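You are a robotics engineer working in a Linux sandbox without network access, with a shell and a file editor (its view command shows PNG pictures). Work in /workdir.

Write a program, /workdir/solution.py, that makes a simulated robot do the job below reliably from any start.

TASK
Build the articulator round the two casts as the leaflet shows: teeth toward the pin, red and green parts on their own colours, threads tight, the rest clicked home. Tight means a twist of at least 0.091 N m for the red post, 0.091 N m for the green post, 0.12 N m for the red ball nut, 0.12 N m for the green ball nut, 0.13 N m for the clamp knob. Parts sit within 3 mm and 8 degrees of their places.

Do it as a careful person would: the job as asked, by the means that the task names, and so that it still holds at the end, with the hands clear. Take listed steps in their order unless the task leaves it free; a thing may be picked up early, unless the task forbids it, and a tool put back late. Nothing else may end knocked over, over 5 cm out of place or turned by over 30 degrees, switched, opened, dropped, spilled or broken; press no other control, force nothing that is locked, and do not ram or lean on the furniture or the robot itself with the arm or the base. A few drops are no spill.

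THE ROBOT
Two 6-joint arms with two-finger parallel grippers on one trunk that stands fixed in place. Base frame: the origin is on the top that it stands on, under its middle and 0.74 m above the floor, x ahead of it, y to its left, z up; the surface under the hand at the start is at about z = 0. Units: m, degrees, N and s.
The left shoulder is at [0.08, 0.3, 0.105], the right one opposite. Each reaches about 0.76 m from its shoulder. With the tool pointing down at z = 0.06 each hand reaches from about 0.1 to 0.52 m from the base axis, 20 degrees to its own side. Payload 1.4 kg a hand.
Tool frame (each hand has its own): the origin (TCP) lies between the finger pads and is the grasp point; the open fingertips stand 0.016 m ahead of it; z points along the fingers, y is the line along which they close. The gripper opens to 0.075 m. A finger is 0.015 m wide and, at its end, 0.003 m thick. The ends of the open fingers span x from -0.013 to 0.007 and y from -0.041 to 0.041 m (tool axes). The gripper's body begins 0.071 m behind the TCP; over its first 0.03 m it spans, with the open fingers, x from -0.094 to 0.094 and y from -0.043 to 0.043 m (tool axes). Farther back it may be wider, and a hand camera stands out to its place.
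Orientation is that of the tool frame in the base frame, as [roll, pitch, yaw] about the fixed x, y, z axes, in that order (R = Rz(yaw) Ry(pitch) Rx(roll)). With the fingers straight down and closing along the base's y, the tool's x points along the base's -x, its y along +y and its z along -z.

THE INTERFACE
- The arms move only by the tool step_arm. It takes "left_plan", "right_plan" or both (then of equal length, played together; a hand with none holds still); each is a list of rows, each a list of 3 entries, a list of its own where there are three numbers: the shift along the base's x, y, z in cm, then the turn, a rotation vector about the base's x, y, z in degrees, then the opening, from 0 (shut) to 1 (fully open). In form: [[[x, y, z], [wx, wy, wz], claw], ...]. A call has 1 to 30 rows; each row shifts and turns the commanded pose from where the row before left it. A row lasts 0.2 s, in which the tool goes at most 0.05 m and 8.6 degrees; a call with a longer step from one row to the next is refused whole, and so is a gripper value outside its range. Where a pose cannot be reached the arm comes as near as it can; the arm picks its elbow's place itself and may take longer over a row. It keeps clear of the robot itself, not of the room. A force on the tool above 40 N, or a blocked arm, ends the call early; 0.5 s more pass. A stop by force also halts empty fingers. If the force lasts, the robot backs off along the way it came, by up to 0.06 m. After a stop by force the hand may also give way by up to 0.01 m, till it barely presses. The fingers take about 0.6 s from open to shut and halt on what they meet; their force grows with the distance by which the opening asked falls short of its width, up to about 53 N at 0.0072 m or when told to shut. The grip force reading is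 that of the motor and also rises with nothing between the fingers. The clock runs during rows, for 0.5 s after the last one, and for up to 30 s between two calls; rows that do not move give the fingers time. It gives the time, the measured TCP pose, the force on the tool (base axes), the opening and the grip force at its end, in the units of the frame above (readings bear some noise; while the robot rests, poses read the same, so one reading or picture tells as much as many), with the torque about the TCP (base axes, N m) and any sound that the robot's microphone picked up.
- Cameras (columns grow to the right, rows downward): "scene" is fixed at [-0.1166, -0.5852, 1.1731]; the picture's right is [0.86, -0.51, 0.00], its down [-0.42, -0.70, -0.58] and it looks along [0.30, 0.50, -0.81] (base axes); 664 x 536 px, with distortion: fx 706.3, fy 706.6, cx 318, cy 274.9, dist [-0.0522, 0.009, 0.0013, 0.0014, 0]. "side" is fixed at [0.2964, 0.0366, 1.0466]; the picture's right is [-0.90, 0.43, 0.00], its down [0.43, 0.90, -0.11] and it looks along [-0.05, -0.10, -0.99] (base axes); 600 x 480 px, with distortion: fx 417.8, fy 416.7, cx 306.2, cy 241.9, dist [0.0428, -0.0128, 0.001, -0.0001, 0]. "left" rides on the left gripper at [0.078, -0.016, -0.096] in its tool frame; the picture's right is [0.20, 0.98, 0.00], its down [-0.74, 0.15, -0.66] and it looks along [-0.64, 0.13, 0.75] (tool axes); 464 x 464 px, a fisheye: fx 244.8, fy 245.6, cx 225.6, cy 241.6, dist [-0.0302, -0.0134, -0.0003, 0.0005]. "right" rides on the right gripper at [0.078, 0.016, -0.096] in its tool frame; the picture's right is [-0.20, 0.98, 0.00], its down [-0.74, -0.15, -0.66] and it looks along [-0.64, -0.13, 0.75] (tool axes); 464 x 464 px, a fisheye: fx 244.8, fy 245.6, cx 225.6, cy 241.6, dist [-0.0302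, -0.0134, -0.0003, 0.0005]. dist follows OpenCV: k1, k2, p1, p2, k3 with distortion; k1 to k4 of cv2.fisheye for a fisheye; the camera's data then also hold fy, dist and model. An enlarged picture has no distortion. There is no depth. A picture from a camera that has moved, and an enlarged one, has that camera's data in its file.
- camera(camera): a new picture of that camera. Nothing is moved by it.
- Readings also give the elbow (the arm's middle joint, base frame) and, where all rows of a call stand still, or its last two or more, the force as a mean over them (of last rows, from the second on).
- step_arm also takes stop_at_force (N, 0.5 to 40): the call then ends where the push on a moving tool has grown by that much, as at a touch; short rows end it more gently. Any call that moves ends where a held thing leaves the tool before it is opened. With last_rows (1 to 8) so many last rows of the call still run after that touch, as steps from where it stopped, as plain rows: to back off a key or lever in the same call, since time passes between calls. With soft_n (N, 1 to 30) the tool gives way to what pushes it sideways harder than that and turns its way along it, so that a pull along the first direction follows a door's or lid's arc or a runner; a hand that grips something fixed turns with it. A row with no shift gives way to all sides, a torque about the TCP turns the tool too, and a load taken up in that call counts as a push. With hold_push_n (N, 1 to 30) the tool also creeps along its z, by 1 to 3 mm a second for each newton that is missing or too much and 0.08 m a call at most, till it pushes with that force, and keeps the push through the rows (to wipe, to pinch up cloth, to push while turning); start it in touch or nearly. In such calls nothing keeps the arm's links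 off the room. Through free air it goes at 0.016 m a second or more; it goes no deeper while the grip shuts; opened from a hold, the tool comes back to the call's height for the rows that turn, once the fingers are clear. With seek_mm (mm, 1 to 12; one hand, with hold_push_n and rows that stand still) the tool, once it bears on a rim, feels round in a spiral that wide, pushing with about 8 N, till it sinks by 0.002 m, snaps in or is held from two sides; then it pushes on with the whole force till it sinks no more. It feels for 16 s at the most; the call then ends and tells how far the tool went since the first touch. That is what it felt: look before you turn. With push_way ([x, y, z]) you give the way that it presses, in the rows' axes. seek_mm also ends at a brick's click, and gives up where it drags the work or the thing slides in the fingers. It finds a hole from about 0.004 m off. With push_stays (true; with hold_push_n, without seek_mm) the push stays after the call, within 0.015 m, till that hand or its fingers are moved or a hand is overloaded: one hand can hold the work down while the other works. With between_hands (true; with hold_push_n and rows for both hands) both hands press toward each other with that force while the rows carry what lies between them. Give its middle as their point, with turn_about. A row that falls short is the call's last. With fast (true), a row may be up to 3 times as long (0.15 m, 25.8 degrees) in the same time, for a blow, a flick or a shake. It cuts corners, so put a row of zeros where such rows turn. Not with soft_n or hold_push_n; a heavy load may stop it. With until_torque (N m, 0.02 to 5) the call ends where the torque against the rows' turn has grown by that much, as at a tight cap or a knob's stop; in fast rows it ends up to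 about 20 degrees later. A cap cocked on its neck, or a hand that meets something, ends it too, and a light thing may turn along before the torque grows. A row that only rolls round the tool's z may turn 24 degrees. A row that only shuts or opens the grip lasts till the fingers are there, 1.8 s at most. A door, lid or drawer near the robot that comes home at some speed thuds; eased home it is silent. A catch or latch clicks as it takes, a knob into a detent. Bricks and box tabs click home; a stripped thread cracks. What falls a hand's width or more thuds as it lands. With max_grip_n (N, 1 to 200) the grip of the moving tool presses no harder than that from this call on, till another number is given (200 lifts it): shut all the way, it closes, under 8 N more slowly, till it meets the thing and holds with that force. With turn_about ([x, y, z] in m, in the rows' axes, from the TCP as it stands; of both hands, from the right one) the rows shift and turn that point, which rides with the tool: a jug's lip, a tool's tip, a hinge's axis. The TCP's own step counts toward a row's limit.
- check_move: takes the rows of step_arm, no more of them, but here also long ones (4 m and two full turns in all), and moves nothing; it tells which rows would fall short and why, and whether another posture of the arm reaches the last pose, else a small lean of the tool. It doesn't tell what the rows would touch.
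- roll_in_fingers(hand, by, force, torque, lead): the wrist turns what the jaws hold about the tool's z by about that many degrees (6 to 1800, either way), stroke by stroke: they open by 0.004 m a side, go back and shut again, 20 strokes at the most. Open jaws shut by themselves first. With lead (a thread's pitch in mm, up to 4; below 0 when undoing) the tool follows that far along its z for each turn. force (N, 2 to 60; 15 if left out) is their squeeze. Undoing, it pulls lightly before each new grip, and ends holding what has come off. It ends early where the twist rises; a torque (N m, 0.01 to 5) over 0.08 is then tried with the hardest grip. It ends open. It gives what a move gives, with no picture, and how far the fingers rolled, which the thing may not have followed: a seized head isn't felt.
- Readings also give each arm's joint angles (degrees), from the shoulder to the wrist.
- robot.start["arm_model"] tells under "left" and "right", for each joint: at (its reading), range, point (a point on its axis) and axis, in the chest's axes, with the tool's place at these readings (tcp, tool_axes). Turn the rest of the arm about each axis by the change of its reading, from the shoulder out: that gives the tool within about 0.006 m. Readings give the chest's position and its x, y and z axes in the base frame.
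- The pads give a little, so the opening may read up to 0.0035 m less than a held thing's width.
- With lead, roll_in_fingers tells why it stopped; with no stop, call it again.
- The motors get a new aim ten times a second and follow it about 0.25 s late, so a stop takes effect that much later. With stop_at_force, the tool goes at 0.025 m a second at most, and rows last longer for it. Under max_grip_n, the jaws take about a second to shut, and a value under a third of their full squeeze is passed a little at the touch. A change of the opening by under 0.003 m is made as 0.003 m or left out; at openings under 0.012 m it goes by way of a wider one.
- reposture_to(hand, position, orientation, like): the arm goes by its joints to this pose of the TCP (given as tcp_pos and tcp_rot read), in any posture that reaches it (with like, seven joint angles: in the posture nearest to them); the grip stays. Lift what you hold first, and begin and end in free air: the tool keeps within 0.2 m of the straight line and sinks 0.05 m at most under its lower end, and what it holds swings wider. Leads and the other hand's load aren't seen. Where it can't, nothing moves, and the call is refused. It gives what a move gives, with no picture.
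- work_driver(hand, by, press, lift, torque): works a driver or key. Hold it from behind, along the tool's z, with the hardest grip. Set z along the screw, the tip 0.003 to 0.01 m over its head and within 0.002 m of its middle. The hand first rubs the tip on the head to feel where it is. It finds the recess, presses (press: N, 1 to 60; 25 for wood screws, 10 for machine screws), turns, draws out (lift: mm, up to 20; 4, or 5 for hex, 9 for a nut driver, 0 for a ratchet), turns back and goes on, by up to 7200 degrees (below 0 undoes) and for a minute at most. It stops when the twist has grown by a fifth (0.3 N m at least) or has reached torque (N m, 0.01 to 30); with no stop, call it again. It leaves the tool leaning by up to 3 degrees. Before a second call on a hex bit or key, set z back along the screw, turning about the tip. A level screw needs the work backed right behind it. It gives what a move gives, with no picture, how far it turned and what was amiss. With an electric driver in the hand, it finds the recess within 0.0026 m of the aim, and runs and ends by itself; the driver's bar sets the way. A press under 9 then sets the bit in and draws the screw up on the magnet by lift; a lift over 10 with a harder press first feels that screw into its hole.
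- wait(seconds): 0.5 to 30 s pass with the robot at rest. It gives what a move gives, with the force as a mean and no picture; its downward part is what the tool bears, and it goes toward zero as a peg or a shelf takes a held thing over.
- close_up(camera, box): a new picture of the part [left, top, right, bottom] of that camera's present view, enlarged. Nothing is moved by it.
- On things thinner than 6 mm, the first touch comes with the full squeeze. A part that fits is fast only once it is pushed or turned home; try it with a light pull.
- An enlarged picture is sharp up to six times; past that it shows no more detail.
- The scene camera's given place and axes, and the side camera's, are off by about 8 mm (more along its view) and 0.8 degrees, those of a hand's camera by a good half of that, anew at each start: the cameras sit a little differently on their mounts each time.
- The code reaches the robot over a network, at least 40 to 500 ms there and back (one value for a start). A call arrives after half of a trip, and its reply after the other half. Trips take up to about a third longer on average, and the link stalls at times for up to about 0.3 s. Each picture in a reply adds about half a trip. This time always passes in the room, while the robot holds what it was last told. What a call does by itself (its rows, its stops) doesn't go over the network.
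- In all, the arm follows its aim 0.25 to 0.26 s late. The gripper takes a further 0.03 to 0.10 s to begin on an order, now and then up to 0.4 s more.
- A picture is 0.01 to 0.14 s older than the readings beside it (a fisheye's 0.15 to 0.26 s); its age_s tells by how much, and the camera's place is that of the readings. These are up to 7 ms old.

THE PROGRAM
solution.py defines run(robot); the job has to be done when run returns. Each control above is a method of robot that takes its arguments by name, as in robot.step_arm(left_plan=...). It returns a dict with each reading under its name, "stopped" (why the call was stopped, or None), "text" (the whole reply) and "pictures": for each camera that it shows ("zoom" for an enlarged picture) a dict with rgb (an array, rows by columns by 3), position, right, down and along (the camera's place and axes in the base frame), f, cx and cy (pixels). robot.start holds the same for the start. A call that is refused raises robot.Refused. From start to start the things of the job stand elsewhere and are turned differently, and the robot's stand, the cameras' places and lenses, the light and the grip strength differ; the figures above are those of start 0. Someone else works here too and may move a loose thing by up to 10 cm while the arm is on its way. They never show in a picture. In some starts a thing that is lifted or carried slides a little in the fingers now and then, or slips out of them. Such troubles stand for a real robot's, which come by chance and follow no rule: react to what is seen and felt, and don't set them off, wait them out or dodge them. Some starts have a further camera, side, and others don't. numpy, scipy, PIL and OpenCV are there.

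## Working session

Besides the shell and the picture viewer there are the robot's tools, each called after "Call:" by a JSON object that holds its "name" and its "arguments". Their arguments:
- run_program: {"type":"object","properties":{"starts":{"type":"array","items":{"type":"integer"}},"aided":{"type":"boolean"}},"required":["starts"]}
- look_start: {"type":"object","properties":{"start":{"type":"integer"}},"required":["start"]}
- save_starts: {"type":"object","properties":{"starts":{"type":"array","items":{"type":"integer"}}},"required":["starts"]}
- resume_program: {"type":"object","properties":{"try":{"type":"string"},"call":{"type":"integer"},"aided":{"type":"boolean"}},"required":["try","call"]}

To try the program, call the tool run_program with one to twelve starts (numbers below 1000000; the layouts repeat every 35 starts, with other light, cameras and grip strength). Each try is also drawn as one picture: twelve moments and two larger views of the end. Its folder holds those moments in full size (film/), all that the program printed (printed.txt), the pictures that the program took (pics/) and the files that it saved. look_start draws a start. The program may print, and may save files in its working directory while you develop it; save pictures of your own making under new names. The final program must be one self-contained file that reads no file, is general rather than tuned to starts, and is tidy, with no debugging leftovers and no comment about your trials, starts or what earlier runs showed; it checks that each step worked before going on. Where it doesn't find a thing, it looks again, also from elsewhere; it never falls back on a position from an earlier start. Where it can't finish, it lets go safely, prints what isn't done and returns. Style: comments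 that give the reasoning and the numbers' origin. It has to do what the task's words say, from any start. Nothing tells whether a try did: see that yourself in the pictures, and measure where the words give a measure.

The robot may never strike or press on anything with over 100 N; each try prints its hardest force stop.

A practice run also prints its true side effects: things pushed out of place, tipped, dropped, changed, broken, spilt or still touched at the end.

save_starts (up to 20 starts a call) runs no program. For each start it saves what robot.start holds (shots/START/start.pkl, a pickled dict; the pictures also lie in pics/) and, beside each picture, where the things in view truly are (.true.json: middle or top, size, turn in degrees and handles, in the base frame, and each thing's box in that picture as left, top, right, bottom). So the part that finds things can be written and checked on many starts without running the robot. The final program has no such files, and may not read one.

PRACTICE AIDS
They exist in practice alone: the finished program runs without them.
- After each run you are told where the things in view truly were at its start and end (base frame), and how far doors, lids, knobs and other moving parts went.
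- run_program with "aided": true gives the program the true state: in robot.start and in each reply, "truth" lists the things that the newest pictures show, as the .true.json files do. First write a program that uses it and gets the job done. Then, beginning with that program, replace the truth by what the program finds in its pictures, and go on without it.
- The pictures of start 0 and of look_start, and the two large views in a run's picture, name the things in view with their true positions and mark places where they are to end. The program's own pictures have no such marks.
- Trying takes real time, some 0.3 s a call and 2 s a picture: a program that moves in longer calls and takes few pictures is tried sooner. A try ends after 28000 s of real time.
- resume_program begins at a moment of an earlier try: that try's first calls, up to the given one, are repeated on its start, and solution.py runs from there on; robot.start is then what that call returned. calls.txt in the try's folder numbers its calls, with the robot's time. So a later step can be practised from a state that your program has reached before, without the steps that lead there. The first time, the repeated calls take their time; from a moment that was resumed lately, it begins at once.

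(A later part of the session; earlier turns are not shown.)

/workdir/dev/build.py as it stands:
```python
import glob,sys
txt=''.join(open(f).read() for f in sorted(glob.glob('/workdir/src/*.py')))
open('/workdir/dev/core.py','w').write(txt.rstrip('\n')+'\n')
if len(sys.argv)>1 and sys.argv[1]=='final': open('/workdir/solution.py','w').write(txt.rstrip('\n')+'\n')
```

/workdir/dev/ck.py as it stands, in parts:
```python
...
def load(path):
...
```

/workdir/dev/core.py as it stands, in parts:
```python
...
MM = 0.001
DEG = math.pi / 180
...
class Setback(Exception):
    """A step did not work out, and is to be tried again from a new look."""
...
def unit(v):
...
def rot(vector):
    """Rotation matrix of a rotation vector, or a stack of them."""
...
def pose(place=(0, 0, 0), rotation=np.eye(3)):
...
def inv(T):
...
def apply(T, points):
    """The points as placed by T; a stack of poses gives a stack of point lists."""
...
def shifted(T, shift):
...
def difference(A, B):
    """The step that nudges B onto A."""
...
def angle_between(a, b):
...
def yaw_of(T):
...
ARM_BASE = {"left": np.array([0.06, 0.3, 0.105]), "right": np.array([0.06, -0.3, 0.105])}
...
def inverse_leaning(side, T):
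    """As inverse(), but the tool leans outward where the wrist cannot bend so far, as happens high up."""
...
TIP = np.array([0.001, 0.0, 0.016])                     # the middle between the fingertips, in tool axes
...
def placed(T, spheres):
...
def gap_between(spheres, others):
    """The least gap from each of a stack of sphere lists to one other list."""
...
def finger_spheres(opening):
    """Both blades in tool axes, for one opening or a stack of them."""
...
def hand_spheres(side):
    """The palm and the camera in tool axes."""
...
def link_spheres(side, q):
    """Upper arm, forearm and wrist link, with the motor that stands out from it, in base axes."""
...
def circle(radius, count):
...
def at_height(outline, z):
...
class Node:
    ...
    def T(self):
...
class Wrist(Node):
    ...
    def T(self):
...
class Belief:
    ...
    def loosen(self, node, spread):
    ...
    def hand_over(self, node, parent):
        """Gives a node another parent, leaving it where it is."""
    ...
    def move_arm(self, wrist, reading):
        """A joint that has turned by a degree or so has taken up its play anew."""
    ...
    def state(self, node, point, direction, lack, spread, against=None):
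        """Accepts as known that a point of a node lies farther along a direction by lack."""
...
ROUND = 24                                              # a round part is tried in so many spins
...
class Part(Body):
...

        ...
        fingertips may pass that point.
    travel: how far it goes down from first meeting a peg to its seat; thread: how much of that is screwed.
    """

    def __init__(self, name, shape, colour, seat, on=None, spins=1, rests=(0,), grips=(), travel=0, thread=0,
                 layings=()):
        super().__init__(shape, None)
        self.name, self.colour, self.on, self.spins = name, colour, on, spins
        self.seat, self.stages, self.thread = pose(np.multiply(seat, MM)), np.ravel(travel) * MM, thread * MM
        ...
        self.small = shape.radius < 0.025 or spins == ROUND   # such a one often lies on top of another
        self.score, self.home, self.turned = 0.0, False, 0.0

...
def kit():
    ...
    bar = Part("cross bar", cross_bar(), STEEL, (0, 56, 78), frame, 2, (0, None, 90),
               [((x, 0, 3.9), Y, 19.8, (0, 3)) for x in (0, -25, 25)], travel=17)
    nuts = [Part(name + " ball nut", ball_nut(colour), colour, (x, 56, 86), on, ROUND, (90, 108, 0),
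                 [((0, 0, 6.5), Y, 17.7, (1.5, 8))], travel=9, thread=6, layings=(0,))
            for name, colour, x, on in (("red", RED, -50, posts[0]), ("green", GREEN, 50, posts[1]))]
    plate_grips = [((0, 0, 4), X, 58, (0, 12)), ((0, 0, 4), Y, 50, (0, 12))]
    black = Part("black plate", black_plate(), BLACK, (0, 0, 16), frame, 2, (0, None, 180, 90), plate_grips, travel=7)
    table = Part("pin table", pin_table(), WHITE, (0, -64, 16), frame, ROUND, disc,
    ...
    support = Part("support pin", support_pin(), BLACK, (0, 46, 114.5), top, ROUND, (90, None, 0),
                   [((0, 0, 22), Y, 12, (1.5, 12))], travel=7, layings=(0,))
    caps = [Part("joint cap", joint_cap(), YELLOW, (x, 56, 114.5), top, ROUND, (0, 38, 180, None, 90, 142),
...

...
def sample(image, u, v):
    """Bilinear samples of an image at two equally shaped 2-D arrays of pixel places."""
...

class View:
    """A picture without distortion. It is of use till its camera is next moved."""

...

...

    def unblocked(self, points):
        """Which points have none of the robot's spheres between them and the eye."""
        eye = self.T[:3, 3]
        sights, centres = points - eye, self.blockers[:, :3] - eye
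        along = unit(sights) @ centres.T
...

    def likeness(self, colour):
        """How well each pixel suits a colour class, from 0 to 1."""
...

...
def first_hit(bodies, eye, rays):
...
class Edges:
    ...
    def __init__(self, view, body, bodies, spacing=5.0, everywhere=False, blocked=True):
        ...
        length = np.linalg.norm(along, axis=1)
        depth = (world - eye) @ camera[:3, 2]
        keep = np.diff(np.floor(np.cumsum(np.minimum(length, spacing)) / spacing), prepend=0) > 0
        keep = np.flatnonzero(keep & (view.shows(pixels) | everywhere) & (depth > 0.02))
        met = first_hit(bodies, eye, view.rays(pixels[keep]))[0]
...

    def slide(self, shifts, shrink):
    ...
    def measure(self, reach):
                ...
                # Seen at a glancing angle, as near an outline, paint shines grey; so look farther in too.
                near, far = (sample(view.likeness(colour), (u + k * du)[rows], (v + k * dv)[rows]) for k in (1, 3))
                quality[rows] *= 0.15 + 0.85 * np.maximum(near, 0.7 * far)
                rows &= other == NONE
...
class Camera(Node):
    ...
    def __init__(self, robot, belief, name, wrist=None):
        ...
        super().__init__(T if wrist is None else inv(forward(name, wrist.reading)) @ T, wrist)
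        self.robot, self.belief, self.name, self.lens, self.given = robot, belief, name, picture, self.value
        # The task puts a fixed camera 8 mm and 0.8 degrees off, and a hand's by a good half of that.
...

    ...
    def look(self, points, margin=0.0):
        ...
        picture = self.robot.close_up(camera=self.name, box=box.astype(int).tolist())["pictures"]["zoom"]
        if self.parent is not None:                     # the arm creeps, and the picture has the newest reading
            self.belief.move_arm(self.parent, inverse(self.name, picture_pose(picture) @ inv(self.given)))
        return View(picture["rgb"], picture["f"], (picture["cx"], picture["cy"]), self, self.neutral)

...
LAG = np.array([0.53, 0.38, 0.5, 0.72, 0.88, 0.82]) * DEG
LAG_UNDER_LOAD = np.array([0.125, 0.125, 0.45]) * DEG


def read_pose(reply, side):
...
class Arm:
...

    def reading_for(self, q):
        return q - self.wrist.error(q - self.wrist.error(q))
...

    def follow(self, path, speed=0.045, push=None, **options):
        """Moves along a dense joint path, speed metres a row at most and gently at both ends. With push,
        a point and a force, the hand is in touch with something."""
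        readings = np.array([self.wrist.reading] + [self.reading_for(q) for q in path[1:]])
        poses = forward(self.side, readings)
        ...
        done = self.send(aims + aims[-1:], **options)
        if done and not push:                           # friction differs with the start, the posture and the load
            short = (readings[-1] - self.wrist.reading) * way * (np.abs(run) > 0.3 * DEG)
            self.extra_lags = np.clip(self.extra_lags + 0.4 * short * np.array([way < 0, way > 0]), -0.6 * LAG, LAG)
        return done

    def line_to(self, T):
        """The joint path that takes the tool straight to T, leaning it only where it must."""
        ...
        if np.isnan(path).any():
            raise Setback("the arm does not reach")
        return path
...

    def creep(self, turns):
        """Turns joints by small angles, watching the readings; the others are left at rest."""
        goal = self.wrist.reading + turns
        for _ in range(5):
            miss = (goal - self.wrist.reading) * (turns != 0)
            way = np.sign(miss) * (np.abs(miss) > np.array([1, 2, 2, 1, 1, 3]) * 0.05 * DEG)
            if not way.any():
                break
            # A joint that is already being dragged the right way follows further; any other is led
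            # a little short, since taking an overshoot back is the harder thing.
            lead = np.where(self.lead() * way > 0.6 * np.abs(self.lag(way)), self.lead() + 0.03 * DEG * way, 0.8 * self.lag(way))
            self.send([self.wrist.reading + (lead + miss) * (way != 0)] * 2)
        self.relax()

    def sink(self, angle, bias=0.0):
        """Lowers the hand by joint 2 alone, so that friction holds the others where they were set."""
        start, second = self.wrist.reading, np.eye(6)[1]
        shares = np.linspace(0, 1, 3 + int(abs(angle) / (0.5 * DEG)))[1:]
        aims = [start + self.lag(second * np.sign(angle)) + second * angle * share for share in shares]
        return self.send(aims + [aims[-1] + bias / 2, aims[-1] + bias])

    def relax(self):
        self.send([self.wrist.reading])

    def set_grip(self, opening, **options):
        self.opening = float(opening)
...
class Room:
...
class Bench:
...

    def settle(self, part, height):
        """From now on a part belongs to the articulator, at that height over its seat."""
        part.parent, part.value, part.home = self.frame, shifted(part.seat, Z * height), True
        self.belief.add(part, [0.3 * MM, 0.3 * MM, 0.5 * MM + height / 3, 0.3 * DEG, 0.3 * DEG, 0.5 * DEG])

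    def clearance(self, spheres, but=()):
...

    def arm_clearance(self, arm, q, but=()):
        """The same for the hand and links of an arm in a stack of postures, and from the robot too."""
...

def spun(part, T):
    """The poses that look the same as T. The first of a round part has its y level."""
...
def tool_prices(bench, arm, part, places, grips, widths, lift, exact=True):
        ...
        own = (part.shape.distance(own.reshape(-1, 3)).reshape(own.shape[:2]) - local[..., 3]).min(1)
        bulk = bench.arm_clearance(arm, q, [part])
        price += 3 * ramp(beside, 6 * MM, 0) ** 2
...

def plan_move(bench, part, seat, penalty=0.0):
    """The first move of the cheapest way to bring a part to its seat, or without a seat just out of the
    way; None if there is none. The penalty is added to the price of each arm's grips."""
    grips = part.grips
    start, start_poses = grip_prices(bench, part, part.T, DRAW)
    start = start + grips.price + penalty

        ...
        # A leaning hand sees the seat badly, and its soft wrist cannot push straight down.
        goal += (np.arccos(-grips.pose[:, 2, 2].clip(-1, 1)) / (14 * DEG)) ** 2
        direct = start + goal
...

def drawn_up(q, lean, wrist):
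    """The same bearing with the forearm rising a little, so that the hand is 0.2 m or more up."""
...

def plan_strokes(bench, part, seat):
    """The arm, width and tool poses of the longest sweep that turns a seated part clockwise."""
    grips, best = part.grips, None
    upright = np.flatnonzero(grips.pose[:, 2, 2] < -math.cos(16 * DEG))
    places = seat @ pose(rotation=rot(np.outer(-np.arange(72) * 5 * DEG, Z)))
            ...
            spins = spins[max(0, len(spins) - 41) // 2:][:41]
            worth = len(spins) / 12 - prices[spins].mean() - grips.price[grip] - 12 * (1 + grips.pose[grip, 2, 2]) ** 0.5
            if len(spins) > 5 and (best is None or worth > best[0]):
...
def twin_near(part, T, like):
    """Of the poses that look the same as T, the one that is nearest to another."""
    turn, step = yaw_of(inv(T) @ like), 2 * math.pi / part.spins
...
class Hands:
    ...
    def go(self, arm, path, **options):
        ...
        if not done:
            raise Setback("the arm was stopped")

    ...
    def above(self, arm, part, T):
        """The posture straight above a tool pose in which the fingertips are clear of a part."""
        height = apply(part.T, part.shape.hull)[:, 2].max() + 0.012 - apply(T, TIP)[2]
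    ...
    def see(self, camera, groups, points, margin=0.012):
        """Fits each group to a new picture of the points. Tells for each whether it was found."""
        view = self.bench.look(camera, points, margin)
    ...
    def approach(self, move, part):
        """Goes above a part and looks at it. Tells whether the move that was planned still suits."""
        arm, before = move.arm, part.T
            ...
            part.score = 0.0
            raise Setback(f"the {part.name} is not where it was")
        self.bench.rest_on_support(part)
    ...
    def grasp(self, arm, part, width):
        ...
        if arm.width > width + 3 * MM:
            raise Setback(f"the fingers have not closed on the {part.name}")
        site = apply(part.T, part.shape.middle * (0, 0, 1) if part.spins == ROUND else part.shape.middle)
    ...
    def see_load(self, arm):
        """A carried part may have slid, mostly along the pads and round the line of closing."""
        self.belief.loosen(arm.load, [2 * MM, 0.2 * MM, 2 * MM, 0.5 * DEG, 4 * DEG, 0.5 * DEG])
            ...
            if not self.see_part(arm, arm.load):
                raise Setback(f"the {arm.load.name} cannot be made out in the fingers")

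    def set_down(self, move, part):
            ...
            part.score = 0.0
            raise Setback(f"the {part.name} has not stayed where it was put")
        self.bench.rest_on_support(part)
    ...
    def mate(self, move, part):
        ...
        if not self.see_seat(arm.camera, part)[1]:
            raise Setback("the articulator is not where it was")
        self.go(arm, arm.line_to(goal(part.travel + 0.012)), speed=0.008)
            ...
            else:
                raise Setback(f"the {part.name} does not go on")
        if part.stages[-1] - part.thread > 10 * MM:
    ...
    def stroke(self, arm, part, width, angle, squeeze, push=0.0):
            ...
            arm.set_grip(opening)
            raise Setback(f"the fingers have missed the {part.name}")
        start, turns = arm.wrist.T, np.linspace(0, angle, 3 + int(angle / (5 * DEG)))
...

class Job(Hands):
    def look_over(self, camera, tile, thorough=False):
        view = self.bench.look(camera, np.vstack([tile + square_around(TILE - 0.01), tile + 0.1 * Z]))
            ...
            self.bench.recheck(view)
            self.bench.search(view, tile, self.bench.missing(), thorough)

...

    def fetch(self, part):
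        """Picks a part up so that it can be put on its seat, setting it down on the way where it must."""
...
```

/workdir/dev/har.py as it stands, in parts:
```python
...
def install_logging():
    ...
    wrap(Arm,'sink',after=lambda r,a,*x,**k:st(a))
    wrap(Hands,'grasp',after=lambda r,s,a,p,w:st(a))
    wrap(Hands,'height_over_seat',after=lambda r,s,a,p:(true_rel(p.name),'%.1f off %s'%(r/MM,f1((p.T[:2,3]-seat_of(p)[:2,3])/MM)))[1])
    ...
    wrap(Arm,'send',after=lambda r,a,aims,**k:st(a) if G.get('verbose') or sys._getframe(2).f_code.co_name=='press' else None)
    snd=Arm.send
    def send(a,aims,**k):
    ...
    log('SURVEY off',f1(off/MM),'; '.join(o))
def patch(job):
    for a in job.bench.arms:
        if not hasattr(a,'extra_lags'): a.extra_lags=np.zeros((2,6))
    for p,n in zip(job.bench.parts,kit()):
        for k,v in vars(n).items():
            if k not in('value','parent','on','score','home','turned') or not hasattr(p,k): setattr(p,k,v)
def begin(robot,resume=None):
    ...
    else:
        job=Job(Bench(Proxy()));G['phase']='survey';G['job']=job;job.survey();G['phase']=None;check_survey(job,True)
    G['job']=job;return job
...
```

```bash
cd /workdir; cat > dev/ed.py <<'E'
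def sub(f,a,b):
    f='/workdir/'+(f if '/' in f else [x for x in __import__('glob').glob('src/%s*'%f,root_dir='/workdir')][0])
    s=open(f).read();assert s.count(a)==1,(f,s.count(a),a);open(f,'w').write(s.replace(a,b))
def between(f,a,b,new):
    f='/workdir/'+(f if '/' in f else [x for x in __import__('glob').glob('src/%s*'%f,root_dir='/workdir')][0])
    s=open(f).read();assert s.count(a)==1,(f,s.count(a),a);i=s.index(a);j=s.index(b,i+1) if b else len(s);open(f,'w').write(s[:i]+new+s[j:])
E
cd dev; python3 - <<'E'
from ed import *
sub('44','''        if self.parent is not None:                     # the arm creeps, and the picture has the newest reading
            self.belief.move_arm(self.parent, inverse(self.name, picture_pose(picture) @ inv(self.given)))
''','')
sub('44','self.robot, self.belief, self.name, self.lens, self.given = robot, belief, name, picture, self.value','self.robot, self.name, self.lens = robot, name, picture')
between('40','    def unblocked(self, points):','    def likeness','''    def unblocked(self, points):
        return in_sight(self.T[:3, 3], points, self.blockers)

''')
sub('40','class View:','''def in_sight(eye, points, spheres):
    """Which points have none of the spheres between them and the eye."""
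    sights, centres = points - eye, spheres[:, :3] - eye
    along = unit(sights) @ centres.T
    return ~(((centres ** 2).sum(1) - along ** 2 < spheres[:, 3] ** 2) & (along > 0)
             & (along < np.linalg.norm(sights, axis=1)[:, None])).any(1)


class View:''')
sub('40','''                near, far = (sample(view.likeness(colour), (u + k * du)[rows], (v + k * dv)[rows]) for k in (1, 3))
                quality[rows] *= 0.15 + 0.85 * np.maximum(near, 0.7 * far)''','''                near, *far = (sample(view.likeness(colour), (u + k * du)[rows], (v + k * dv)[rows])
                              for k in (1, 3, max(3, 2 * MM * self.scale / self.BESIDE)))
                quality[rows] *= 0.15 + 0.85 * np.maximum(near, 0.7 * np.maximum(*far))''')
sub('40','''        depth = (world - eye) @ camera[:3, 2]
        keep = np.diff''','''        depth = (world - eye) @ camera[:3, 2]
        self.scale = view.focal / max(depth.mean(), 0.05)           # pixels to the metre
        keep = np.diff''')
between('50','    def follow(self','        readings = np.array([self.wrist.reading] +','''    def resting_lead(self):
        """The lead that is farthest from making any joint slide."""
        return (self.lag(np.ones(6)) + self.lag(-np.ones(6))) / 2

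    def learn_lags(self, turned):
        """Friction differs with the start, the posture and the load. In free air a joint that has just
        turned shows its lag, and one that has not shows how large that is at least."""
        for row, way in enumerate((-1, 1)):
            excess = way * (self.lead() - self.lag(np.full(6, way)))
            self.extra_lags[row] += np.where(turned * way > 0.2 * DEG, 0.6 * excess, np.maximum(excess, 0))
        self.extra_lags = self.extra_lags.clip(-1.2 * LAG, 1.5 * LAG)

    def follow(self, path, speed=0.045, push=None, **options):
        """Moves along a dense joint path, speed metres a row at most and gently at both ends. With push,
        a point and a force, the hand is in touch with something."""
''')
between('50','        if done and not push:','    def line_to','''        if done and not push:
            self.learn_lags(run + self.wrist.reading - readings[-1])
        return done

''')
between('50','    def creep(self','    def set_grip','''    def creep(self, turns):
        """Turns joints by small angles, watching the readings; the others are left at rest."""
        goal, way = self.wrist.reading + turns, np.sign(turns)
        for _ in range(4):
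            before = self.wrist.reading
            way *= (goal - before) * way > CLOSE_ENOUGH
            if not way.any():
                break
            self.send([np.where(way, goal + self.lag(way), before + self.resting_lead())] * 2)
            self.learn_lags(self.wrist.reading - before)
        self.relax()

    def sink(self, angle, bias=0.0):
        """Lowers the hand by joint 2 alone, so that friction holds the others where they were set."""
        second = np.eye(6)[1]
        start = self.wrist.reading + np.where(second, self.lag(second * np.sign(angle)), self.resting_lead())
        aims = [start + second * angle * share for share in np.linspace(0, 1, 3 + int(abs(angle) / (0.5 * DEG)))[1:]]
        return self.send(aims + [aims[-1] + bias / 2, aims[-1] + bias])

    def relax(self):
        self.send([self.wrist.reading + self.resting_lead()])

''')
sub('50','''LAG_UNDER_LOAD = np.array([0.125, 0.125, 0.45]) * DEG
''','''LAG_UNDER_LOAD = np.array([0.125, 0.125, 0.45]) * DEG
CLOSE_ENOUGH = np.array([0.06, 0.1, 0.1, 0.07, 0.08, 0.2]) * DEG       # about the readings' noise
''')
sub('66','''(14 * DEG)) ** 2''','''(22 * DEG)) ** 2''')
# bench
between('64','    def arm_clearance','NOTHING','') if 0 else None
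between('64','    def arm_clearance',None,'''    def arm_clearance(self, arm, q, robot, but=()):
        """The same for the hand and links of an arm in a stack of postures, and from the robot's spheres."""
        hand, links = placed(forward(arm.side, q), hand_spheres(arm.side)), link_spheres(arm.side, q)
        outer = np.concatenate([hand, links[:, 4:]], 1)
        own = (np.linalg.norm(hand[:, :, None, :3] - links[:, None, 2:10, :3], axis=3)
               - hand[:, :, None, 3] - links[:, None, 2:10, 3]).min((1, 2))
        return np.min([self.clearance(outer, but), own, gap_between(outer, robot)], 0)

    def other(self, arm):
        return self.arms[arm is self.arms[0]]

    def robot_besides(self, arm, q):
        """The spheres of the stand, and of the other arm in a posture."""
        return np.vstack([STAND_SPHERES, PLATE_SPHERES, self.other(arm).spheres(q)])

    def moving_clearance(self, arm, q):
        """As arm_clearance(), with the fingers and what they carry, and the other arm where it is."""
        other = self.other(arm)
        robot = np.vstack([self.robot_besides(arm, other.wrist.q), other.ends(other.wrist.q)])
        ends = arm.ends(q)
        return np.min([self.arm_clearance(arm, q, robot, [arm.load]), self.clearance(ends, [arm.load]),
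                       gap_between(ends, robot)], 0)
''')
sub('50','    def reading_for','''    def ends(self, q):
        """The fingers and what they carry, in one posture or a stack of them."""
        spheres = finger_spheres(max(self.width, self.opening))
        if self.load is not None:
            spheres = np.vstack([spheres, placed(self.load.value, self.load.shape.spheres)])
        return placed(forward(self.side, q), spheres)

    def reading_for''')
sub('66','bench.arm_clearance(arm, q, [part])','bench.arm_clearance(arm, q, bench.robot_besides(arm, bench.other(arm).parking), [part])')
sub('66','def plan_strokes','''def plan_viewpoint(bench, arm, part, other_sight, later):
    """A posture from which an arm's camera sees the foot of a part and its seat as much across another
    line of sight as may be, clear of the spheres that the other arm will fill later. Or None."""
    foot = part.T[:3, 3]
    bearing = math.atan2(*(foot - ARM_BASE[arm.side])[1::-1])
    q = np.random.default_rng(0).uniform((-55, -50, 40, -75, -65, -105), (55, 75, 168, 80, 65, 105), (20000, 6)) * DEG
    q[:, 0] += bearing
    cameras = forward(arm.side, q) @ arm.camera.value
    eyes = cameras[:, :3, 3]
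    distance, sights = np.linalg.norm(foot - eyes, axis=1), unit(foot - eyes)
    # Enlarged six times, a pixel is 0.7 mrad; nearer than 0.2 m the shapes' own errors matter more.
    doubt = np.hypot(distance, 0.2) / (np.linalg.norm(np.cross(sights, other_sight), axis=1) + 0.05)
    doubt *= 1 + 2 * (sights[:, 2] + 0.25) ** 2         # heights show best from just above the level
    doubt[((sights * cameras[:, :3, 2]).sum(1) < math.cos(35 * DEG)) | (distance < 0.13) | (arm.room(q) < 5 * DEG)] = np.inf
    best = np.argsort(doubt)[:min(500, np.isfinite(doubt).sum())]
    bulk = np.concatenate([arm.ends(q[best]), placed(forward(arm.side, q[best]), hand_spheres(arm.side)),
                           link_spheres(arm.side, q[best])], 1)
    best = best[(gap_between(bulk, later) > 0.025) & (bench.moving_clearance(arm, q[best]) > 0.017)][:80]
    local = part.shape.spheres[:, :3]
    local = local[local[:, 2] < local[:, 2].min() + 0.02]
    points = np.vstack([apply(part.T, local), foot - np.outer((4, 8, 12), Z) * MM])
    around = [body for body in bench.bodies([part]) if body not in arm.fingers]
    spheres = bench.robot_besides(arm, bench.other(arm).wrist.q)
    for k in best:
        free = in_sight(eyes[k], points, spheres) & (first_hit(around, eyes[k], points - eyes[k])[0] > 0.97)
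        doubt[k] /= (free.mean() + 0.01) * (0.1 + (bench.room.distance(np.linspace(eyes[k], foot, 40)[:-6]) > 0).all())
    return q[best[doubt[best].argmin()]] if len(best) else None


def plan_strokes''')
sub('64','''    def settle(self, part, height):
        """From now on a part belongs to the articulator, at that height over its seat."""
        part.parent, part.value, part.home = self.frame, shifted(part.seat, Z * height), True
        self.belief.add(part, [0.3 * MM, 0.3 * MM, 0.5 * MM + height / 3, 0.3 * DEG, 0.3 * DEG, 0.5 * DEG])
''','''    def settle(self, part, height=0.0):
        """Takes a part to sit on the articulator, at that height over its seat."""
        part.parent, part.value = self.frame, shifted(part.seat, Z * height)
        play = 0.7 * MM if part.loose else 0.2 * MM
        self.belief.add(part, [play, play, 0.3 * MM + abs(height) / 3, 0.2 * DEG, 0.2 * DEG, play / 0.04])

    def start_afresh(self):
        """Pictures from one place err alike, so they must not add up to a false certainty."""
        self.belief.loosen(self.frame, [1 * MM, 1 * MM, 0, 0, 0, 0.7 * DEG])
        for part in self.assembly([self.frame]):
            self.settle(part)
''')
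sub('38','                 layings=()):','                 layings=(), loose=False):')
sub('38','self.name, self.colour, self.on, self.spins = name, colour, on, spins','self.name, self.colour, self.on, self.spins, self.loose = name, colour, on, spins, loose')
sub('38','for x in (0, -25, 25)], travel=17)','for x in (0, -25, 25)], travel=17, loose=True)')
sub('38','self.score, self.home, self.turned = 0.0, False, 0.0','self.score, self.home, self.clicked, self.turned = 0.0, False, False, 0.0')
sub('38','''    travel: how far it goes down from first meeting a peg to its seat; thread: how much of that is screwed.
''','''    travel: how far it goes down from first meeting a peg to its seat; thread: how much of that is screwed.
    layings: the ways, besides the first of rests, that it may be set down for a new grip.
    loose: it neither screws nor clicks, but is held by later parts.
''')
sub('har.py' if 0 else 'dev/har.py',"'score','home','turned')","'score','home','turned','clicked')")
E
```

```text
(no output)
```

```bash
cd /workdir; cat > src/70_hands.py <<'E'


# ======================================================================================
# Handling parts. Every touch is aimed by a picture that shows the hand and the part together.
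# ======================================================================================

STANDOFF = 0.035                                        # from where a part or a seat is first looked at
PAD_GIVE = 4.5 * MM                                     # the task allows the pads 3.5 mm


def twin_near(part, T, like):
    """Of the poses that look the same as T, the one that is nearest to another."""
    turn, step = yaw_of(inv(T) @ like), 2 * math.pi / part.spins
    return T @ pose(rotation=rot(Z * (turn if part.spins == ROUND else round(turn / step) * step)))


def top_of(part):
    return apply(part.T, part.shape.hull)[:, 2].max()


class Hands:
    def __init__(self, bench):
        self.bench, self.belief = bench, bench.belief

    def check_load(self, arm):
        part = arm.load
        if part is not None and arm.width < arm.held_width - PAD_GIVE:
            self.let_go(arm)
            part.score = 0.0
            raise Setback(f"the {part.name} is not in the fingers")

    def go(self, arm, path, **options):
        done = arm.follow(path, **options)
        self.check_load(arm)
        if not done:
            raise Setback("the arm was stopped")

    def rise(self, arm, height):
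        self.go(arm, arm.line_to(shifted(arm.wrist.T, Z * height)), speed=0.012)

    def park(self, arm):
        if np.abs(arm.wrist.q - arm.parking).max() > 6 * DEG:
            self.go(arm, plan_route(self.bench, arm, arm.parking))

    def travel(self, arm, q):
        if not arm.room(q) > -2 * DEG:
            raise Setback("the arm does not reach")
        self.park(self.bench.other(arm))
        self.go(arm, plan_route(self.bench, arm, q))

    @staticmethod
    def above(arm, part, T):
        """The posture straight above a tool pose in which the fingertips are clear of a part."""
        return inverse_leaning(arm.side, shifted(T, Z * max(top_of(part) + 0.012 - apply(T, TIP)[2], STANDOFF)))

    def see(self, camera, groups, points, margin=0.012):
        """Fits each group to a new picture of the points. Tells for each whether it was found."""
        view = self.bench.look(camera, points, margin)
        # The fingers' width vouches for a held part, so less of its edges will do.
        least = [0.7 * FOUND if isinstance(group[0].parent, Wrist) else FOUND for group in groups]
        return [view is not None and (self.bench.observe(view, group, share) or 0) >= share
                for group, share in zip(groups, least)]

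    def see_part(self, arm, part):
        doubt = math.sqrt(np.trace(self.belief.doubt(part, arm.camera)[:3, :3]))
        return self.see(arm.camera, [[part]], apply(part.T, part.shape.hull), 0.008 + 2 * doubt)[0]

    def see_load(self, arm):
        """A carried part may have slid, mostly along the pads and round the line of closing."""
        for scale in (1, 3):
            self.belief.loosen(arm.load, scale * np.array([2 * MM, 0.3 * MM, 2 * MM, 0.6 * DEG, 4 * DEG, 0.6 * DEG]))
            if self.see_part(arm, arm.load):
                return
        raise Setback(f"the {arm.load.name} cannot be made out in the fingers")

    def close_in(self, arm, goal, point, watch, tolerance, radius):
        """Stops just above the tool pose goal(), and sets the other joints so that joint 2 alone will bring
        a point (tool axes) and all within a radius of it there. Returns the angle for joint 2."""
        self.go(arm, arm.line_to(shifted(goal(), Z * SHORT)), speed=0.008)
        for tries_left in range(4, -1, -1):
            watch()
            here, there = apply(arm.wrist.T, point), apply(goal(), point)
            turns = arm.fine_turns(here, there - here, difference(goal(), arm.wrist.T)[5])
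            others = turns * (1, 0, 1, 1, 1, 1)
            step = arm.point_jacobian(here) @ others
            if not tries_left or np.linalg.norm(step[:2]) + abs(step[5]) * radius < tolerance:
                break
            if np.linalg.norm(step[:3]) > 6 * MM:
                self.go(arm, arm.line_to(shifted(goal(), Z * SHORT)), speed=0.008)
            else:
                if here[2] + min(step[2], 0) - there[2] < 1.5 * MM:
                    others[1] = turns[1] + SHORT / arm.point_jacobian(here)[2, 1]
                arm.creep(others)
        return turns[1]

    def approach(self, move, part):
        """Goes above a part and looks at it. Tells whether the move that was planned still suits."""
        arm, before = move.arm, part.T
        arm.opening = float(opening_for(move.width))
        self.travel(arm, self.above(arm, part, part.T @ move.take))
        self.bench.allow_for_nudge(part)
        if not self.see_part(arm, part):
            part.score = 0.0
            raise Setback(f"the {part.name} is not where it was")
        self.bench.rest_on_support(part)
        if part.spins == ROUND:                         # pictures tell nothing of its spin
            part.value = twin_near(part, part.T, before)
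        step = difference(part.T @ move.take, before @ move.take)
        return np.linalg.norm(step[:3]) < 7 * MM and np.linalg.norm(step[3:]) < 8 * DEG

    def grasp(self, move, part, watch):
        arm = move.arm
        angle = self.close_in(arm, lambda: part.T @ move.take, TIP, watch, 0.9 * MM, 0.01)
        arm.creep(angle * np.eye(6)[1])
        arm.set_grip(0, max_grip_n=200)
        arm.load, arm.held_width = part, move.width
        self.belief.hand_over(part, arm.wrist)
        # Closing centres the part and squares it to the pads; it hardly moves it along them.
        self.belief.loosen(part, [1 * MM, 3 * MM, 0.7 * MM, 2 * DEG, 1.5 * DEG, 2 * DEG])
        self.check_load(arm)
        if arm.width > move.width + 3 * MM:
            self.let_go(arm)
            raise Setback(f"the fingers have not closed on the {part.name}")
        if part.spins == ROUND:
            site, line = apply(part.T, part.shape.middle * Z), arm.wrist.T[:3, 1]
            self.belief.state(part, site, line, (arm.wrist.T[:3, 3] - site) @ line, 0.7 * MM, arm.wrist)

    def pick(self, move, part):
        self.grasp(move, part, lambda: self.see_part(move.arm, part))
        part.clicked = False
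        self.rise(move.arm, DRAW + 5 * MM)
        self.see_load(move.arm)

    def let_go(self, arm, parent=None):
        part, arm.load = arm.load, None
        arm.set_grip(opening_for(arm.held_width))
        self.belief.hand_over(part, parent)
        self.belief.loosen(part, np.repeat([1.5 * MM, 2 * DEG], 3))

    def withdraw(self, arm, part):
        self.rise(arm, max(top_of(part) + 0.012 - apply(arm.wrist.T, TIP)[2], 0.03))

    def set_down(self, move, part):
        arm, place = move.arm, move.place @ inv(move.take)
        self.travel(arm, inverse_leaning(arm.side, shifted(move.place, Z * STANDOFF)))
        self.belief.loosen(part, [2 * MM, 0.3 * MM, 2 * MM, 0.6 * DEG, 4 * DEG, 0.6 * DEG])
        self.see_part(arm, part)
        self.go(arm, arm.line_to(shifted(twin_near(part, place, part.T) @ inv(part.value), Z * SHORT)), speed=0.008)
        corners, tips = apply(part.T, part.shape.hull), placed(arm.wrist.T, finger_spheres(arm.width))
        drop = min(corners[:, 2].min(), (tips[:, 2] - tips[:, 3]).min()) + 1 * MM
        arm.sink(-drop / arm.point_jacobian(corners.mean(0))[2, 1])
        arm.relax()
        self.let_go(arm)
        self.withdraw(arm, part)
        self.belief.loosen(part, np.repeat([4 * MM, 5 * DEG], 3))
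        if not self.see_part(arm, part):
            part.score = 0.0
            raise Setback(f"the {part.name} has not stayed where it was put")
        self.bench.rest_on_support(part)
E
cat > src/74_fit.py <<'E'


# ======================================================================================
# Fitting parts to the articulator. A peg's chamfer forgives 1.3 mm, and one camera is less sure than
# that along its line of sight, so the idle hand watches from the side.
# ======================================================================================

SEATED = 1.2 * MM                                       # over its seat, a part counts as down
CLICK_FORCE = 30                                        # the task's push fits take up to about 25 N
PITCH = 1 * MM                                          # a post takes four turns for its 4 mm
PAD_FRICTION = 0.46                                     # from the torque at which a gripped post slips
RUNNING_GRIP = 14                                       # N: twice what turns a free thread without slip
FINAL_TWIST, PROOF_TWIST = 0.4, 0.14                    # N m: the task asks for 0.091 to 0.13


def seat_of(part):
    return part.on.T @ inv(part.on.seat) @ part.seat


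def height_of(part):
    return part.T[2, 3] - seat_of(part)[2, 3]


class Fitter(Hands):
    def see_seat(self, part, *cameras):
        """Looks at a part and at the articulator round its seat. Tells how often each was found."""
        self.bench.start_afresh()
        self.belief.loosen(part, np.repeat([1.5 * MM, 1 * DEG], 3))
        found = []
        for camera in cameras:
            seat = seat_of(part)[:3, 3]
            points = np.vstack([apply(part.T, part.shape.hull).clip(seat - 0.07, seat + 0.07),
                                part.T[:3, 3] + square_around(0.025), seat + square_around(0.03)])
            found.append(self.see(camera, [self.bench.assembly([part]), [part]], points))
        return np.sum(found, 0)[::-1]

    def see_articulator(self, camera):
        """A wide look, for when the camera has just come or the frame may have been pushed."""
        for _ in range(2):
            self.bench.allow_for_nudge(self.bench.frame)
            points = np.vstack([apply(part.T, part.shape.hull) for part in self.bench.assembly()])
            if self.see(camera, [self.bench.assembly()], points)[0]:
                return True
            self.bench.doubt_camera(camera)
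        return False

    def witnesses(self, arm, part, drop=0.0):
        """Brings the other hand to watch a part, out of the way of this one as it goes down by drop and
        up again. Returns the cameras that there are to watch with."""
        other, sight = self.bench.other(arm), unit(part.T[:3, 3] - arm.camera.T[:3, 3])
        later = [inverse_leaning(arm.side, shifted(arm.wrist.T, Z * rise)) for rise in (-drop, -drop / 2, 0, 0.04)]
        later = np.vstack([spheres(q) for q in later if not np.isnan(q).any() for spheres in (arm.spheres, arm.ends)])
        q = plan_viewpoint(self.bench, other, part, sight, later)
        if q is None:
            return [arm.camera, *self.bench.fixed]
        self.go(other, plan_route(self.bench, other, q))
        self.see_articulator(other.camera)
        return [other.camera, arm.camera]

    def mate(self, move, part):
        """Brings a held part down over its pegs, as far as it goes without force. Returns the cameras."""
        arm = move.arm

        def goal(height, offset=0.0):
            return shifted(twin_near(part, seat_of(part), move.place @ part.value), Z * height + offset) @ inv(part.value)
        self.travel(arm, inverse_leaning(arm.side, goal(part.travel + 0.025)))
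        self.see_load(arm)
        if not self.see_articulator(arm.camera):
            self.bench.frame.score = 0.0
            raise Setback("the articulator is not where it was")
        self.go(arm, arm.line_to(goal(part.travel + 0.012)), speed=0.008)
        cameras = self.witnesses(arm, part, part.travel + 0.012)
        self.see_seat(part, *cameras)
        clicks = arm.clicks
        for stage in part.stages:
            # Twice where the pictures say, and then round about that place.
            for offset in at_height(np.vstack([np.zeros((2, 2)), circle(1.3 * MM, 5)]), 0):
                angle = self.close_in(arm, lambda: goal(stage, offset), part.value[:3, 3],
                                      lambda: self.see_seat(part, *cameras), 0.45 * MM,
                                      0.0 if part.spins == ROUND else 0.7 * part.shape.radius)
                foot = part.T[:3, 3]
                arm.sink(angle - min(stage - part.thread, 7 * MM) / arm.point_jacobian(foot)[2, 1], arm.bias_for(foot, -3 * Z))
                self.check_load(arm)
                self.see_seat(part, *cameras)
                if arm.clicks > clicks or height_of(part) < stage - 1.8 * MM:
                    break
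                self.rise(arm, 0.008)
                self.see_load(arm)
            else:
                raise Setback(f"the {part.name} does not go on")
        if part.stages[-1] - part.thread > 10 * MM:
            self.go(arm, arm.line_to(goal(part.thread)), speed=0.004, push=(part.T[:3, 3], -2 * Z))
        part.clicked = arm.clicks > clicks
        if part.thread or part.loose or arm.wrist.T[2, 2] > -math.cos(20 * DEG):
            arm.ease_off()
        elif not part.clicked:
            self.press(arm, part)
        return cameras

    def press(self, arm, part):
        """Pushes a held part straight down, harder and harder till it clicks, and eases off again."""
        clicks, start, second, point = arm.clicks, arm.wrist.reading, np.eye(6)[1], part.T[:3, 3]
        for force in np.arange(6, CLICK_FORCE + 1, 6):
            aim = np.where(second, arm.wrist.reading + arm.lag(second), start + arm.resting_lead())
            aim += arm.bias_for(point, -force * Z)
            if not arm.send([(aim + inverse(arm.side, arm.aim)) / 2, aim, aim]) or arm.clicks > clicks:
                break
        part.clicked = arm.clicks > clicks
        arm.ease_off()

    def leave(self, arm, part, cameras=None):
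        """Takes the hand off a part on the articulator, and makes sure that it sits on its pegs."""
        if arm.load is not None:
            self.let_go(arm, self.bench.frame)
        self.withdraw(arm, part)
        cameras = cameras or self.witnesses(arm, part)
        for _ in range(2):
            found = self.see_seat(part, *cameras).all()
            off = np.linalg.norm((part.T - seat_of(part))[:2, 3])
            if found and off < 2.5 * MM and height_of(part) < part.travel - 1 * MM:
                self.bench.settle(part, max(height_of(part), 0))
                return self.park(self.bench.other(arm))
            self.belief.loosen(part, np.repeat([4 * MM, 8 * DEG], 3))
        self.belief.hand_over(part, None)
        raise Setback(f"the {part.name} does not sit on its pegs")

    def push_home(self, part):
        """Takes a new hold, from straight above, of a part that has not clicked yet."""
        move = plan_push(self.bench, part)
        move.arm.opening = float(opening_for(move.width))
        self.travel(move.arm, self.above(move.arm, part, part.T @ move.take))
        self.see_articulator(move.arm.camera)
        self.grasp(move, part, lambda: self.see_mounted(move.arm, part))
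        self.press(move.arm, part)
        self.leave(move.arm, part)

    def see_mounted(self, arm, part):
        self.bench.start_afresh()
        self.bench.settle(part, height_of(part))
        points = np.vstack([apply(part.T, part.shape.hull), seat_of(part)[:3, 3] + square_around(0.03)])
        return self.see(arm.camera, [self.bench.assembly([part]) + [part]], points)[0]

    def stroke(self, arm, part, width, angle, firm):
        """Turns a part clockwise with one grip. A firm stroke also pushes, which keeps the frame from
        turning along, and reads the twist as it goes. Returns the angle made and the greatest twist."""
        opening, axis = arm.opening, seat_of(part)[:3, 3]
        arm.set_grip(0, max_grip_n=FINAL_TWIST / (PAD_FRICTION * width) if firm else RUNNING_GRIP)
        if abs(arm.width - width) > PAD_GIVE:
            arm.set_grip(opening)
            raise Setback(f"the fingers have missed the {part.name}")
        turns = np.linspace(0, angle, 3 + int(angle / (5 * DEG)))
        tools = pose(axis - np.outer(turns / (2 * math.pi), Z * PITCH), rot(np.outer(-turns, Z))) @ shifted(arm.wrist.T, -axis)
        path = inverse(arm.side, tools)
        count = max(2, np.cumprod(arm.room(path) > -1 * DEG).sum())
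        twists = []
        for first in range(0, count - 1, 3 if firm else count):
            arm.follow(path[:count][first:first + 4 if firm else count], speed=0.012 if firm else 0.045,
                       push=(axis, -12 * Z * firm))
            twists.append(arm.torque[2])
        made = turns[count - 1] + difference(tools[count - 1], arm.wrist.T)[5]
        arm.ease_off()
        arm.set_grip(opening)
        return made, max(twists)

    def tighten(self, part):
        """Screws a part down in strokes: a light grip runs it nearly home and a hard one finishes it.
        Returns the arm, and whether the twist has risen by more than the task asks."""
        arm, width, tools = plan_strokes(self.bench, part, seat_of(part))
        sweep = shifted(tools, -seat_of(part)[:3, 3])
        height = part.thread if height_of(part) > part.thread - 1 * MM else height_of(part) - 0.5 * MM
        left = height / PITCH * 2 * math.pi

        def tool(number=0):
            return shifted(sweep[number], seat_of(part)[:3, 3] + Z * height)

        def turn(angle, firm):
            """One stroke, the swing back round the part, and a look to set the fingers right again."""
            nonlocal left, height
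            made, twist = self.stroke(arm, part, width, angle, firm)
            left -= made
            height = max(left, 0) / (2 * math.pi) * PITCH
            self.bench.settle(part, height)
            back = inverse(arm.side, shifted(tool(slice(None, None, -1)), Z * MM))
            self.go(arm, back[np.abs(back[:-1, 5] - arm.wrist.q[5]).argmin():], speed=0.12, fast=True)
            self.see_mounted(arm, part)
            here, there = apply(arm.wrist.T, TIP), apply(tool(), TIP)
            if np.linalg.norm(there - here) > 1.5 * MM:
                arm.creep(arm.fine_turns(here, there - here, 0) * (1, 1, 1, 1, 1, 0))
            return twist
        arm.opening = float(opening_for(width + SWEEP_PLAY))
        self.travel(arm, self.above(arm, part, tool()))
        self.see_articulator(arm.camera)
        arm.creep(self.close_in(arm, tool, TIP, lambda: self.see_mounted(arm, part), 1 * MM, 0.0) * np.eye(6)[1])
        idle = turn(40 * DEG, True)                     # the joints' friction shows as a twist too
        for _ in range(60):
            if left > 30 * DEG:
                turn(min(left - 20 * DEG, (len(sweep) - 1) * 5 * DEG), False)
        hard = 0
        for _ in range(11):                             # a whole turn and more
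            hard = hard + 1 if turn(40 * DEG, True) > idle + PROOF_TWIST else 0
            if hard == 2:
                break
        return arm, hard == 2
E
python3 - <<'E'
import sys;sys.path.insert(0,'/workdir/dev')
from ed import *
between('80','    def fetch(self',None,'''    def find(self, part):
        """Seeks a part that is not where it was: nearby first, and in its usual ways of lying first."""
        bench = self.bench
        near = (bench.frame if part.value is None else part).T[:3, 3] * (1, 1, 0)
        tiles = [near] + sorted(TILES, key=lambda tile: np.linalg.norm(tile - near))
        for count, thorough in ((5, False), (7, True), (len(tiles), False), (len(tiles), True)):
            for tile in tiles[:count]:
                arm = bench.arms[tile[1] < 0]
                if np.linalg.norm((tile - ARM_BASE[arm.side])[:2]) < 0.15:
                    arm = bench.other(arm)
                self.travel(arm, vantage(arm, tile))
                for camera in [arm.camera, *bench.fixed]:
                    if part.score < SURE and camera.sees(tile):
                        self.look_over(camera, tile, [part], thorough)
                if part.score >= SURE:
                    break
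            if part.score >= (LIKELY if thorough else SURE):
                return bench.room.forget([part])
        raise Setback(f"the {part.name} is nowhere to be seen")

    def carry(self, part, seat):
        """Picks a part up, and sets it down again unless the hold suits its seat. Tells whether a hold is
        possible at all."""
        move = plan_move(self.bench, part, seat)
        if move is not None:
            self.move = move
            if self.approach(move, part):
                self.pick(move, part)
                if not move.final:
                    self.set_down(move, part)
        return move is not None

    def fetch(self, part):
        """Gets a part into a hold that suits its seat, first clearing away what lies on or against it."""
        bench = self.bench
        for _ in range(10):
            if part.score < LIKELY:
                self.find(part)
            riders = bench.touching(bench.frame, -3 * MM * Z, 0) + bench.touching(part, -3 * MM * Z, 0)
            if not any(self.carry(other, None) for other in riders if other is not part):
                if not (self.carry(part, seat_of(part)) or any(self.carry(other, None) for other in bench.touching(part, 0, 0.03))):
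                    raise Setback(f"no hand can take the {part.name}")
            if self.move.arm.load is part:
                return
        raise Setback(f"the {part.name} cannot be brought into a hold that suits")

    def install(self, part):
        bench = self.bench
        if part.parent is not bench.frame:
            if not isinstance(part.parent, Wrist):
                self.fetch(part)
            self.leave(self.move.arm, part, self.mate(self.move, part))
        down = height_of(part) < SEATED
        if part.thread:
            arm, fast = self.tighten(part)
            self.leave(arm, part)
        elif not (part.loose or part.clicked):
            self.push_home(part)
        if not (height_of(part) < SEATED and (fast or down if part.thread else part.loose or part.clicked or down)):
            raise Setback(f"the {part.name} is not home")
        part.home = True
''')
sub('80','class Job(Hands):','''class Job(Fitter):
    def __init__(self, robot):
        super().__init__(Bench(robot))
        self.move = None                                # the one that was begun last
''')
sub('80','''    def look_over(self, camera, tile, thorough=False):''','''    def look_over(self, camera, tile, parts=None, thorough=False):''')
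sub('80','self.bench.search(view, tile, self.bench.missing(), thorough)','self.bench.search(view, tile, parts or self.bench.missing(), thorough)')
sub('64','    def settle(self','''    def touching(self, part, shift, reach):
        """The loose parts that come within reach of a part when they are shifted, the nearest first."""
        gaps = [(part.shape.distance(apply(inv(part.T) @ shifted(other.T, shift), other.shape.spheres[:, :3])).min(), other)
                for other in self.located([part]) if other.parent is None and other.grips is not None
                and (reach or other.small and not part.small)]
        return [other for gap, other in sorted(gaps, key=lambda item: item[0]) if gap < reach]

    def settle(self''')
sub('50','    def set_grip','''    def ease_off(self):
        """Takes a push away gently, so that the hand does not spring."""
        rest = self.resting_lead()
        self.send([self.wrist.reading + rest + (self.lead() - rest) * share for share in (0.7, 0.4, 0.1, -0.1)])
        self.relax()

    def set_grip''')
sub('66','def drawn_up(','''def plan_push(bench, part):
    """The most upright hold of a part that sits on the articulator."""
    prices, places = grip_prices(bench, part, part.T, SHORT)
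    prices += part.grips.price + (leans(part.grips) / (10 * DEG)) ** 2
    arm, grip = np.unravel_index(prices.argmin(), prices.shape)
    if np.isinf(prices.min()):
        raise Setback(f"no hand can push the {part.name}")
    tool = places[arm, grip] @ part.grips.pose[grip]
    return Move(bench.arms[arm], inv(part.T) @ tool, part.grips.width[grip], tool, True)


def drawn_up(''')
sub('66','(np.arccos(-grips.pose[:, 2, 2].clip(-1, 1)) / (22 * DEG))','(leans(grips) / (22 * DEG))')
sub('66','def spun(','''def leans(grips):
    return np.arccos(-grips.pose[:, 2, 2].clip(-1, 1))


def spun(''')
sub('66','upright = np.flatnonzero(grips.pose[:, 2, 2] < -math.cos(16 * DEG))','upright = np.flatnonzero(leans(grips) < 16 * DEG)')
sub('66','12 * (1 + grips.pose[grip, 2, 2]) ** 0.5','8.5 * leans(grips)[grip]')
sub('66','def plan_move(bench, part, seat, penalty=0.0):','def plan_move(bench, part, seat):')
sub('66','''way; None if there is none. The penalty is added to the price of each arm's grips."""''','''way; None if there is none."""''')
sub('66','start + grips.price + penalty','start + grips.price + part.penalty')
sub('38','''self.score, self.home, self.clicked, self.turned = 0.0, False, False, 0.0''','''self.score, self.home, self.clicked = 0.0, False, False
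        self.penalty = 0.0                              # added to the price of holds that have failed''')
sub('38',', travel=7, layings=(0,))',', travel=7)')
sub('38','thread=6, layings=(0,))','thread=6)')
# harness
between('dev/har.py',"    wrap(Hands,'grasp'","    snd=Arm.send","""    wrap(Hands,'grasp',after=lambda r,s,m,*x:st(m.arm))
    def seat(r,s,p,*c):
        d=np.sqrt(np.diag(s.belief.doubt(p,p.on,p.T[:3,3])))[:3]
        return '%s h %.1f off %s sd %s tilt %.1f'%(r,height_of(p)/MM,f1((p.T[:2,3]-seat_of(p)[:2,3])/MM),f1(d/MM),angle_between(p.T[:3,2],Z)/DEG)
    wrap(Fitter,'see_seat',after=seat)
    wrap(Fitter,'witnesses',after=lambda r,s,a,p,*x:'%s eye %s q%s'%([c.name for c in r],f1((r[0].T[:3,3]-p.T[:3,3])/MM),(s.bench.other(a).wrist.q/DEG).round().astype(int)))
    wrap(Fitter,'press',before=lambda s,a,p:true_rel(p.name),after=lambda r,s,a,p:'click %s %s'%(p.clicked,st(a)))
    for n in('pick','set_down'): wrap(Hands,n,before=lambda s,m,p:p.name)
    wrap(Fitter,'mate',before=lambda s,m,p:p.name)
    wrap(Job,'find',before=lambda s,p:p.name)
    wrap(Fitter,'push_home',before=lambda s,p:p.name)
    wrap(Fitter,'tighten',before=lambda s,p:p.name,after=lambda r,s,p:str(r[1]))
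    wrap(Fitter,'leave',after=lambda r,s,a,p,*x:(true_rel(p.name),'h %.1f'%(height_of(p)/MM))[1])
    wrap(Arm,'follow',after=lambda r,a,*x,**k:st(a) if not r else None)
    wrap(Fitter,'stroke',after=lambda r,s,a,p,w,an,firm:'%.0f>%.0f deg firm=%d twist %.2f'%(an/DEG,r[0]/DEG,firm,r[1]))
    wrap(Arm,'send',after=lambda r,a,aims,**k:st(a) if G.get('verbose') or sys._getframe(2).f_code.co_name=='press' else None)
""")
sub('dev/har.py','Job(Bench(Proxy()))','Job(Proxy())')
sub('dev/har.py',"def patch(job):\n","def patch(job):\n    if not hasattr(job,'move'): job.move=None\n")
sub('dev/har.py',"'turned','clicked')","'penalty','clicked')")
E
python3 dev/build.py; python3 -m pyflakes dev/core.py 2>&1 | head
cat > solution.py <<'E'
import sys; sys.path.insert(0,'/workdir/dev')
from har import *
def run(robot):
    st=int(os.getcwd().split('start')[-1])
    run_parts(begin(robot,'/workdir/runs/022_start%d/ck_04.pkl'%st))
E
```

```text
python3.13: No module named pyflakes
```

Call:
{"name": "resume_program", "arguments": {"try": "022_start20", "call": 584, "aided": true}}

```text
start 20: the program ran to its end; ended at 959 s after 245 calls; force stops 0; side effects: ar ball red is still touched; picture: runs/026_start20/film.png
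truly, at the start (base frame, m): lower articulator frame middle [0.218, -0.023, 0.014], turned -98.0 degrees; black mounting plate middle [0.148, 0.153, 0.007], turned 148.0 degrees; yellow lower cast middle [-0.014, 0.152, 0.017], turned -15.0 degrees; blue upper cast middle [0.24, -0.185, 0.021], turned 109.0 degrees; orange mounting plate middle [0.054, -0.137, 0.015], turned 156.0 degrees; cross bar middle [0.405, -0.06, 0.004], turned -12.0 degrees; upper articulator frame middle [0.337, 0.158, 0.01], turned -6.0 degrees; guide pin middle [0.364, -0.304, 0.061], turned -90.0 degrees; pin table middle [0.393, -0.031, 0.005], turned -119.0 degrees; red post middle [0.364, -0.136, 0.05], turned -90.0 degrees; green post middle [0.364, -0.178, 0.05], turned -90.0 degrees; red ball nut middle [0.459, -0.264, 0.009], turned 139.0 degrees; green ball nut middle [0.436, -0.171, 0.009], turned -177.0 degrees; clamp knob middle [0.151, -0.251, 0.007], turned 129.0 degrees; joint cap middle [0.238, -0.259, 0.006], turned 161.0 degrees; joint cap middle [0.406, -0.101, 0.006], turned 59.0 degrees
truly, at the end (base frame, m): lower articulator frame middle [0.222, -0.01, 0.014], turned -97.0 degrees; black mounting plate middle [0.148, 0.153, 0.007], turned 148.0 degrees; yellow lower cast middle [-0.014, 0.152, 0.017], turned -15.0 degrees; blue upper cast middle [0.24, -0.185, 0.021], turned 109.0 degrees; orange mounting plate middle [0.054, -0.137, 0.015], turned 156.0 degrees; cross bar middle [0.282, -0.016, 0.082], turned 84.0 degrees; upper articulator frame middle [0.337, 0.158, 0.01], turned -6.0 degrees; guide pin middle [0.364, -0.304, 0.061], turned -90.0 degrees; pin table middle [0.393, -0.031, 0.005], turned -119.0 degrees; red post middle [0.288, 0.033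, 0.056], turned -64.0 degrees; green post middle [0.276, -0.066, 0.056], turned 45.0 degrees; red ball nut middle [0.288, 0.033, 0.105], turned 69.0 degrees; green ball nut middle [0.436, -0.171, 0.009], turned -177.0 degrees; clamp knob middle [0.151, -0.251, 0.007], turned 129.0 degrees; joint cap middle [0.238, -0.259, 0.006], turned 161.0 degrees; parts board middle [0.34, -0.22, 0.018], turned -90.0 degrees
FAIL red ball nut core.Setback: the red ball nut does not go on
```

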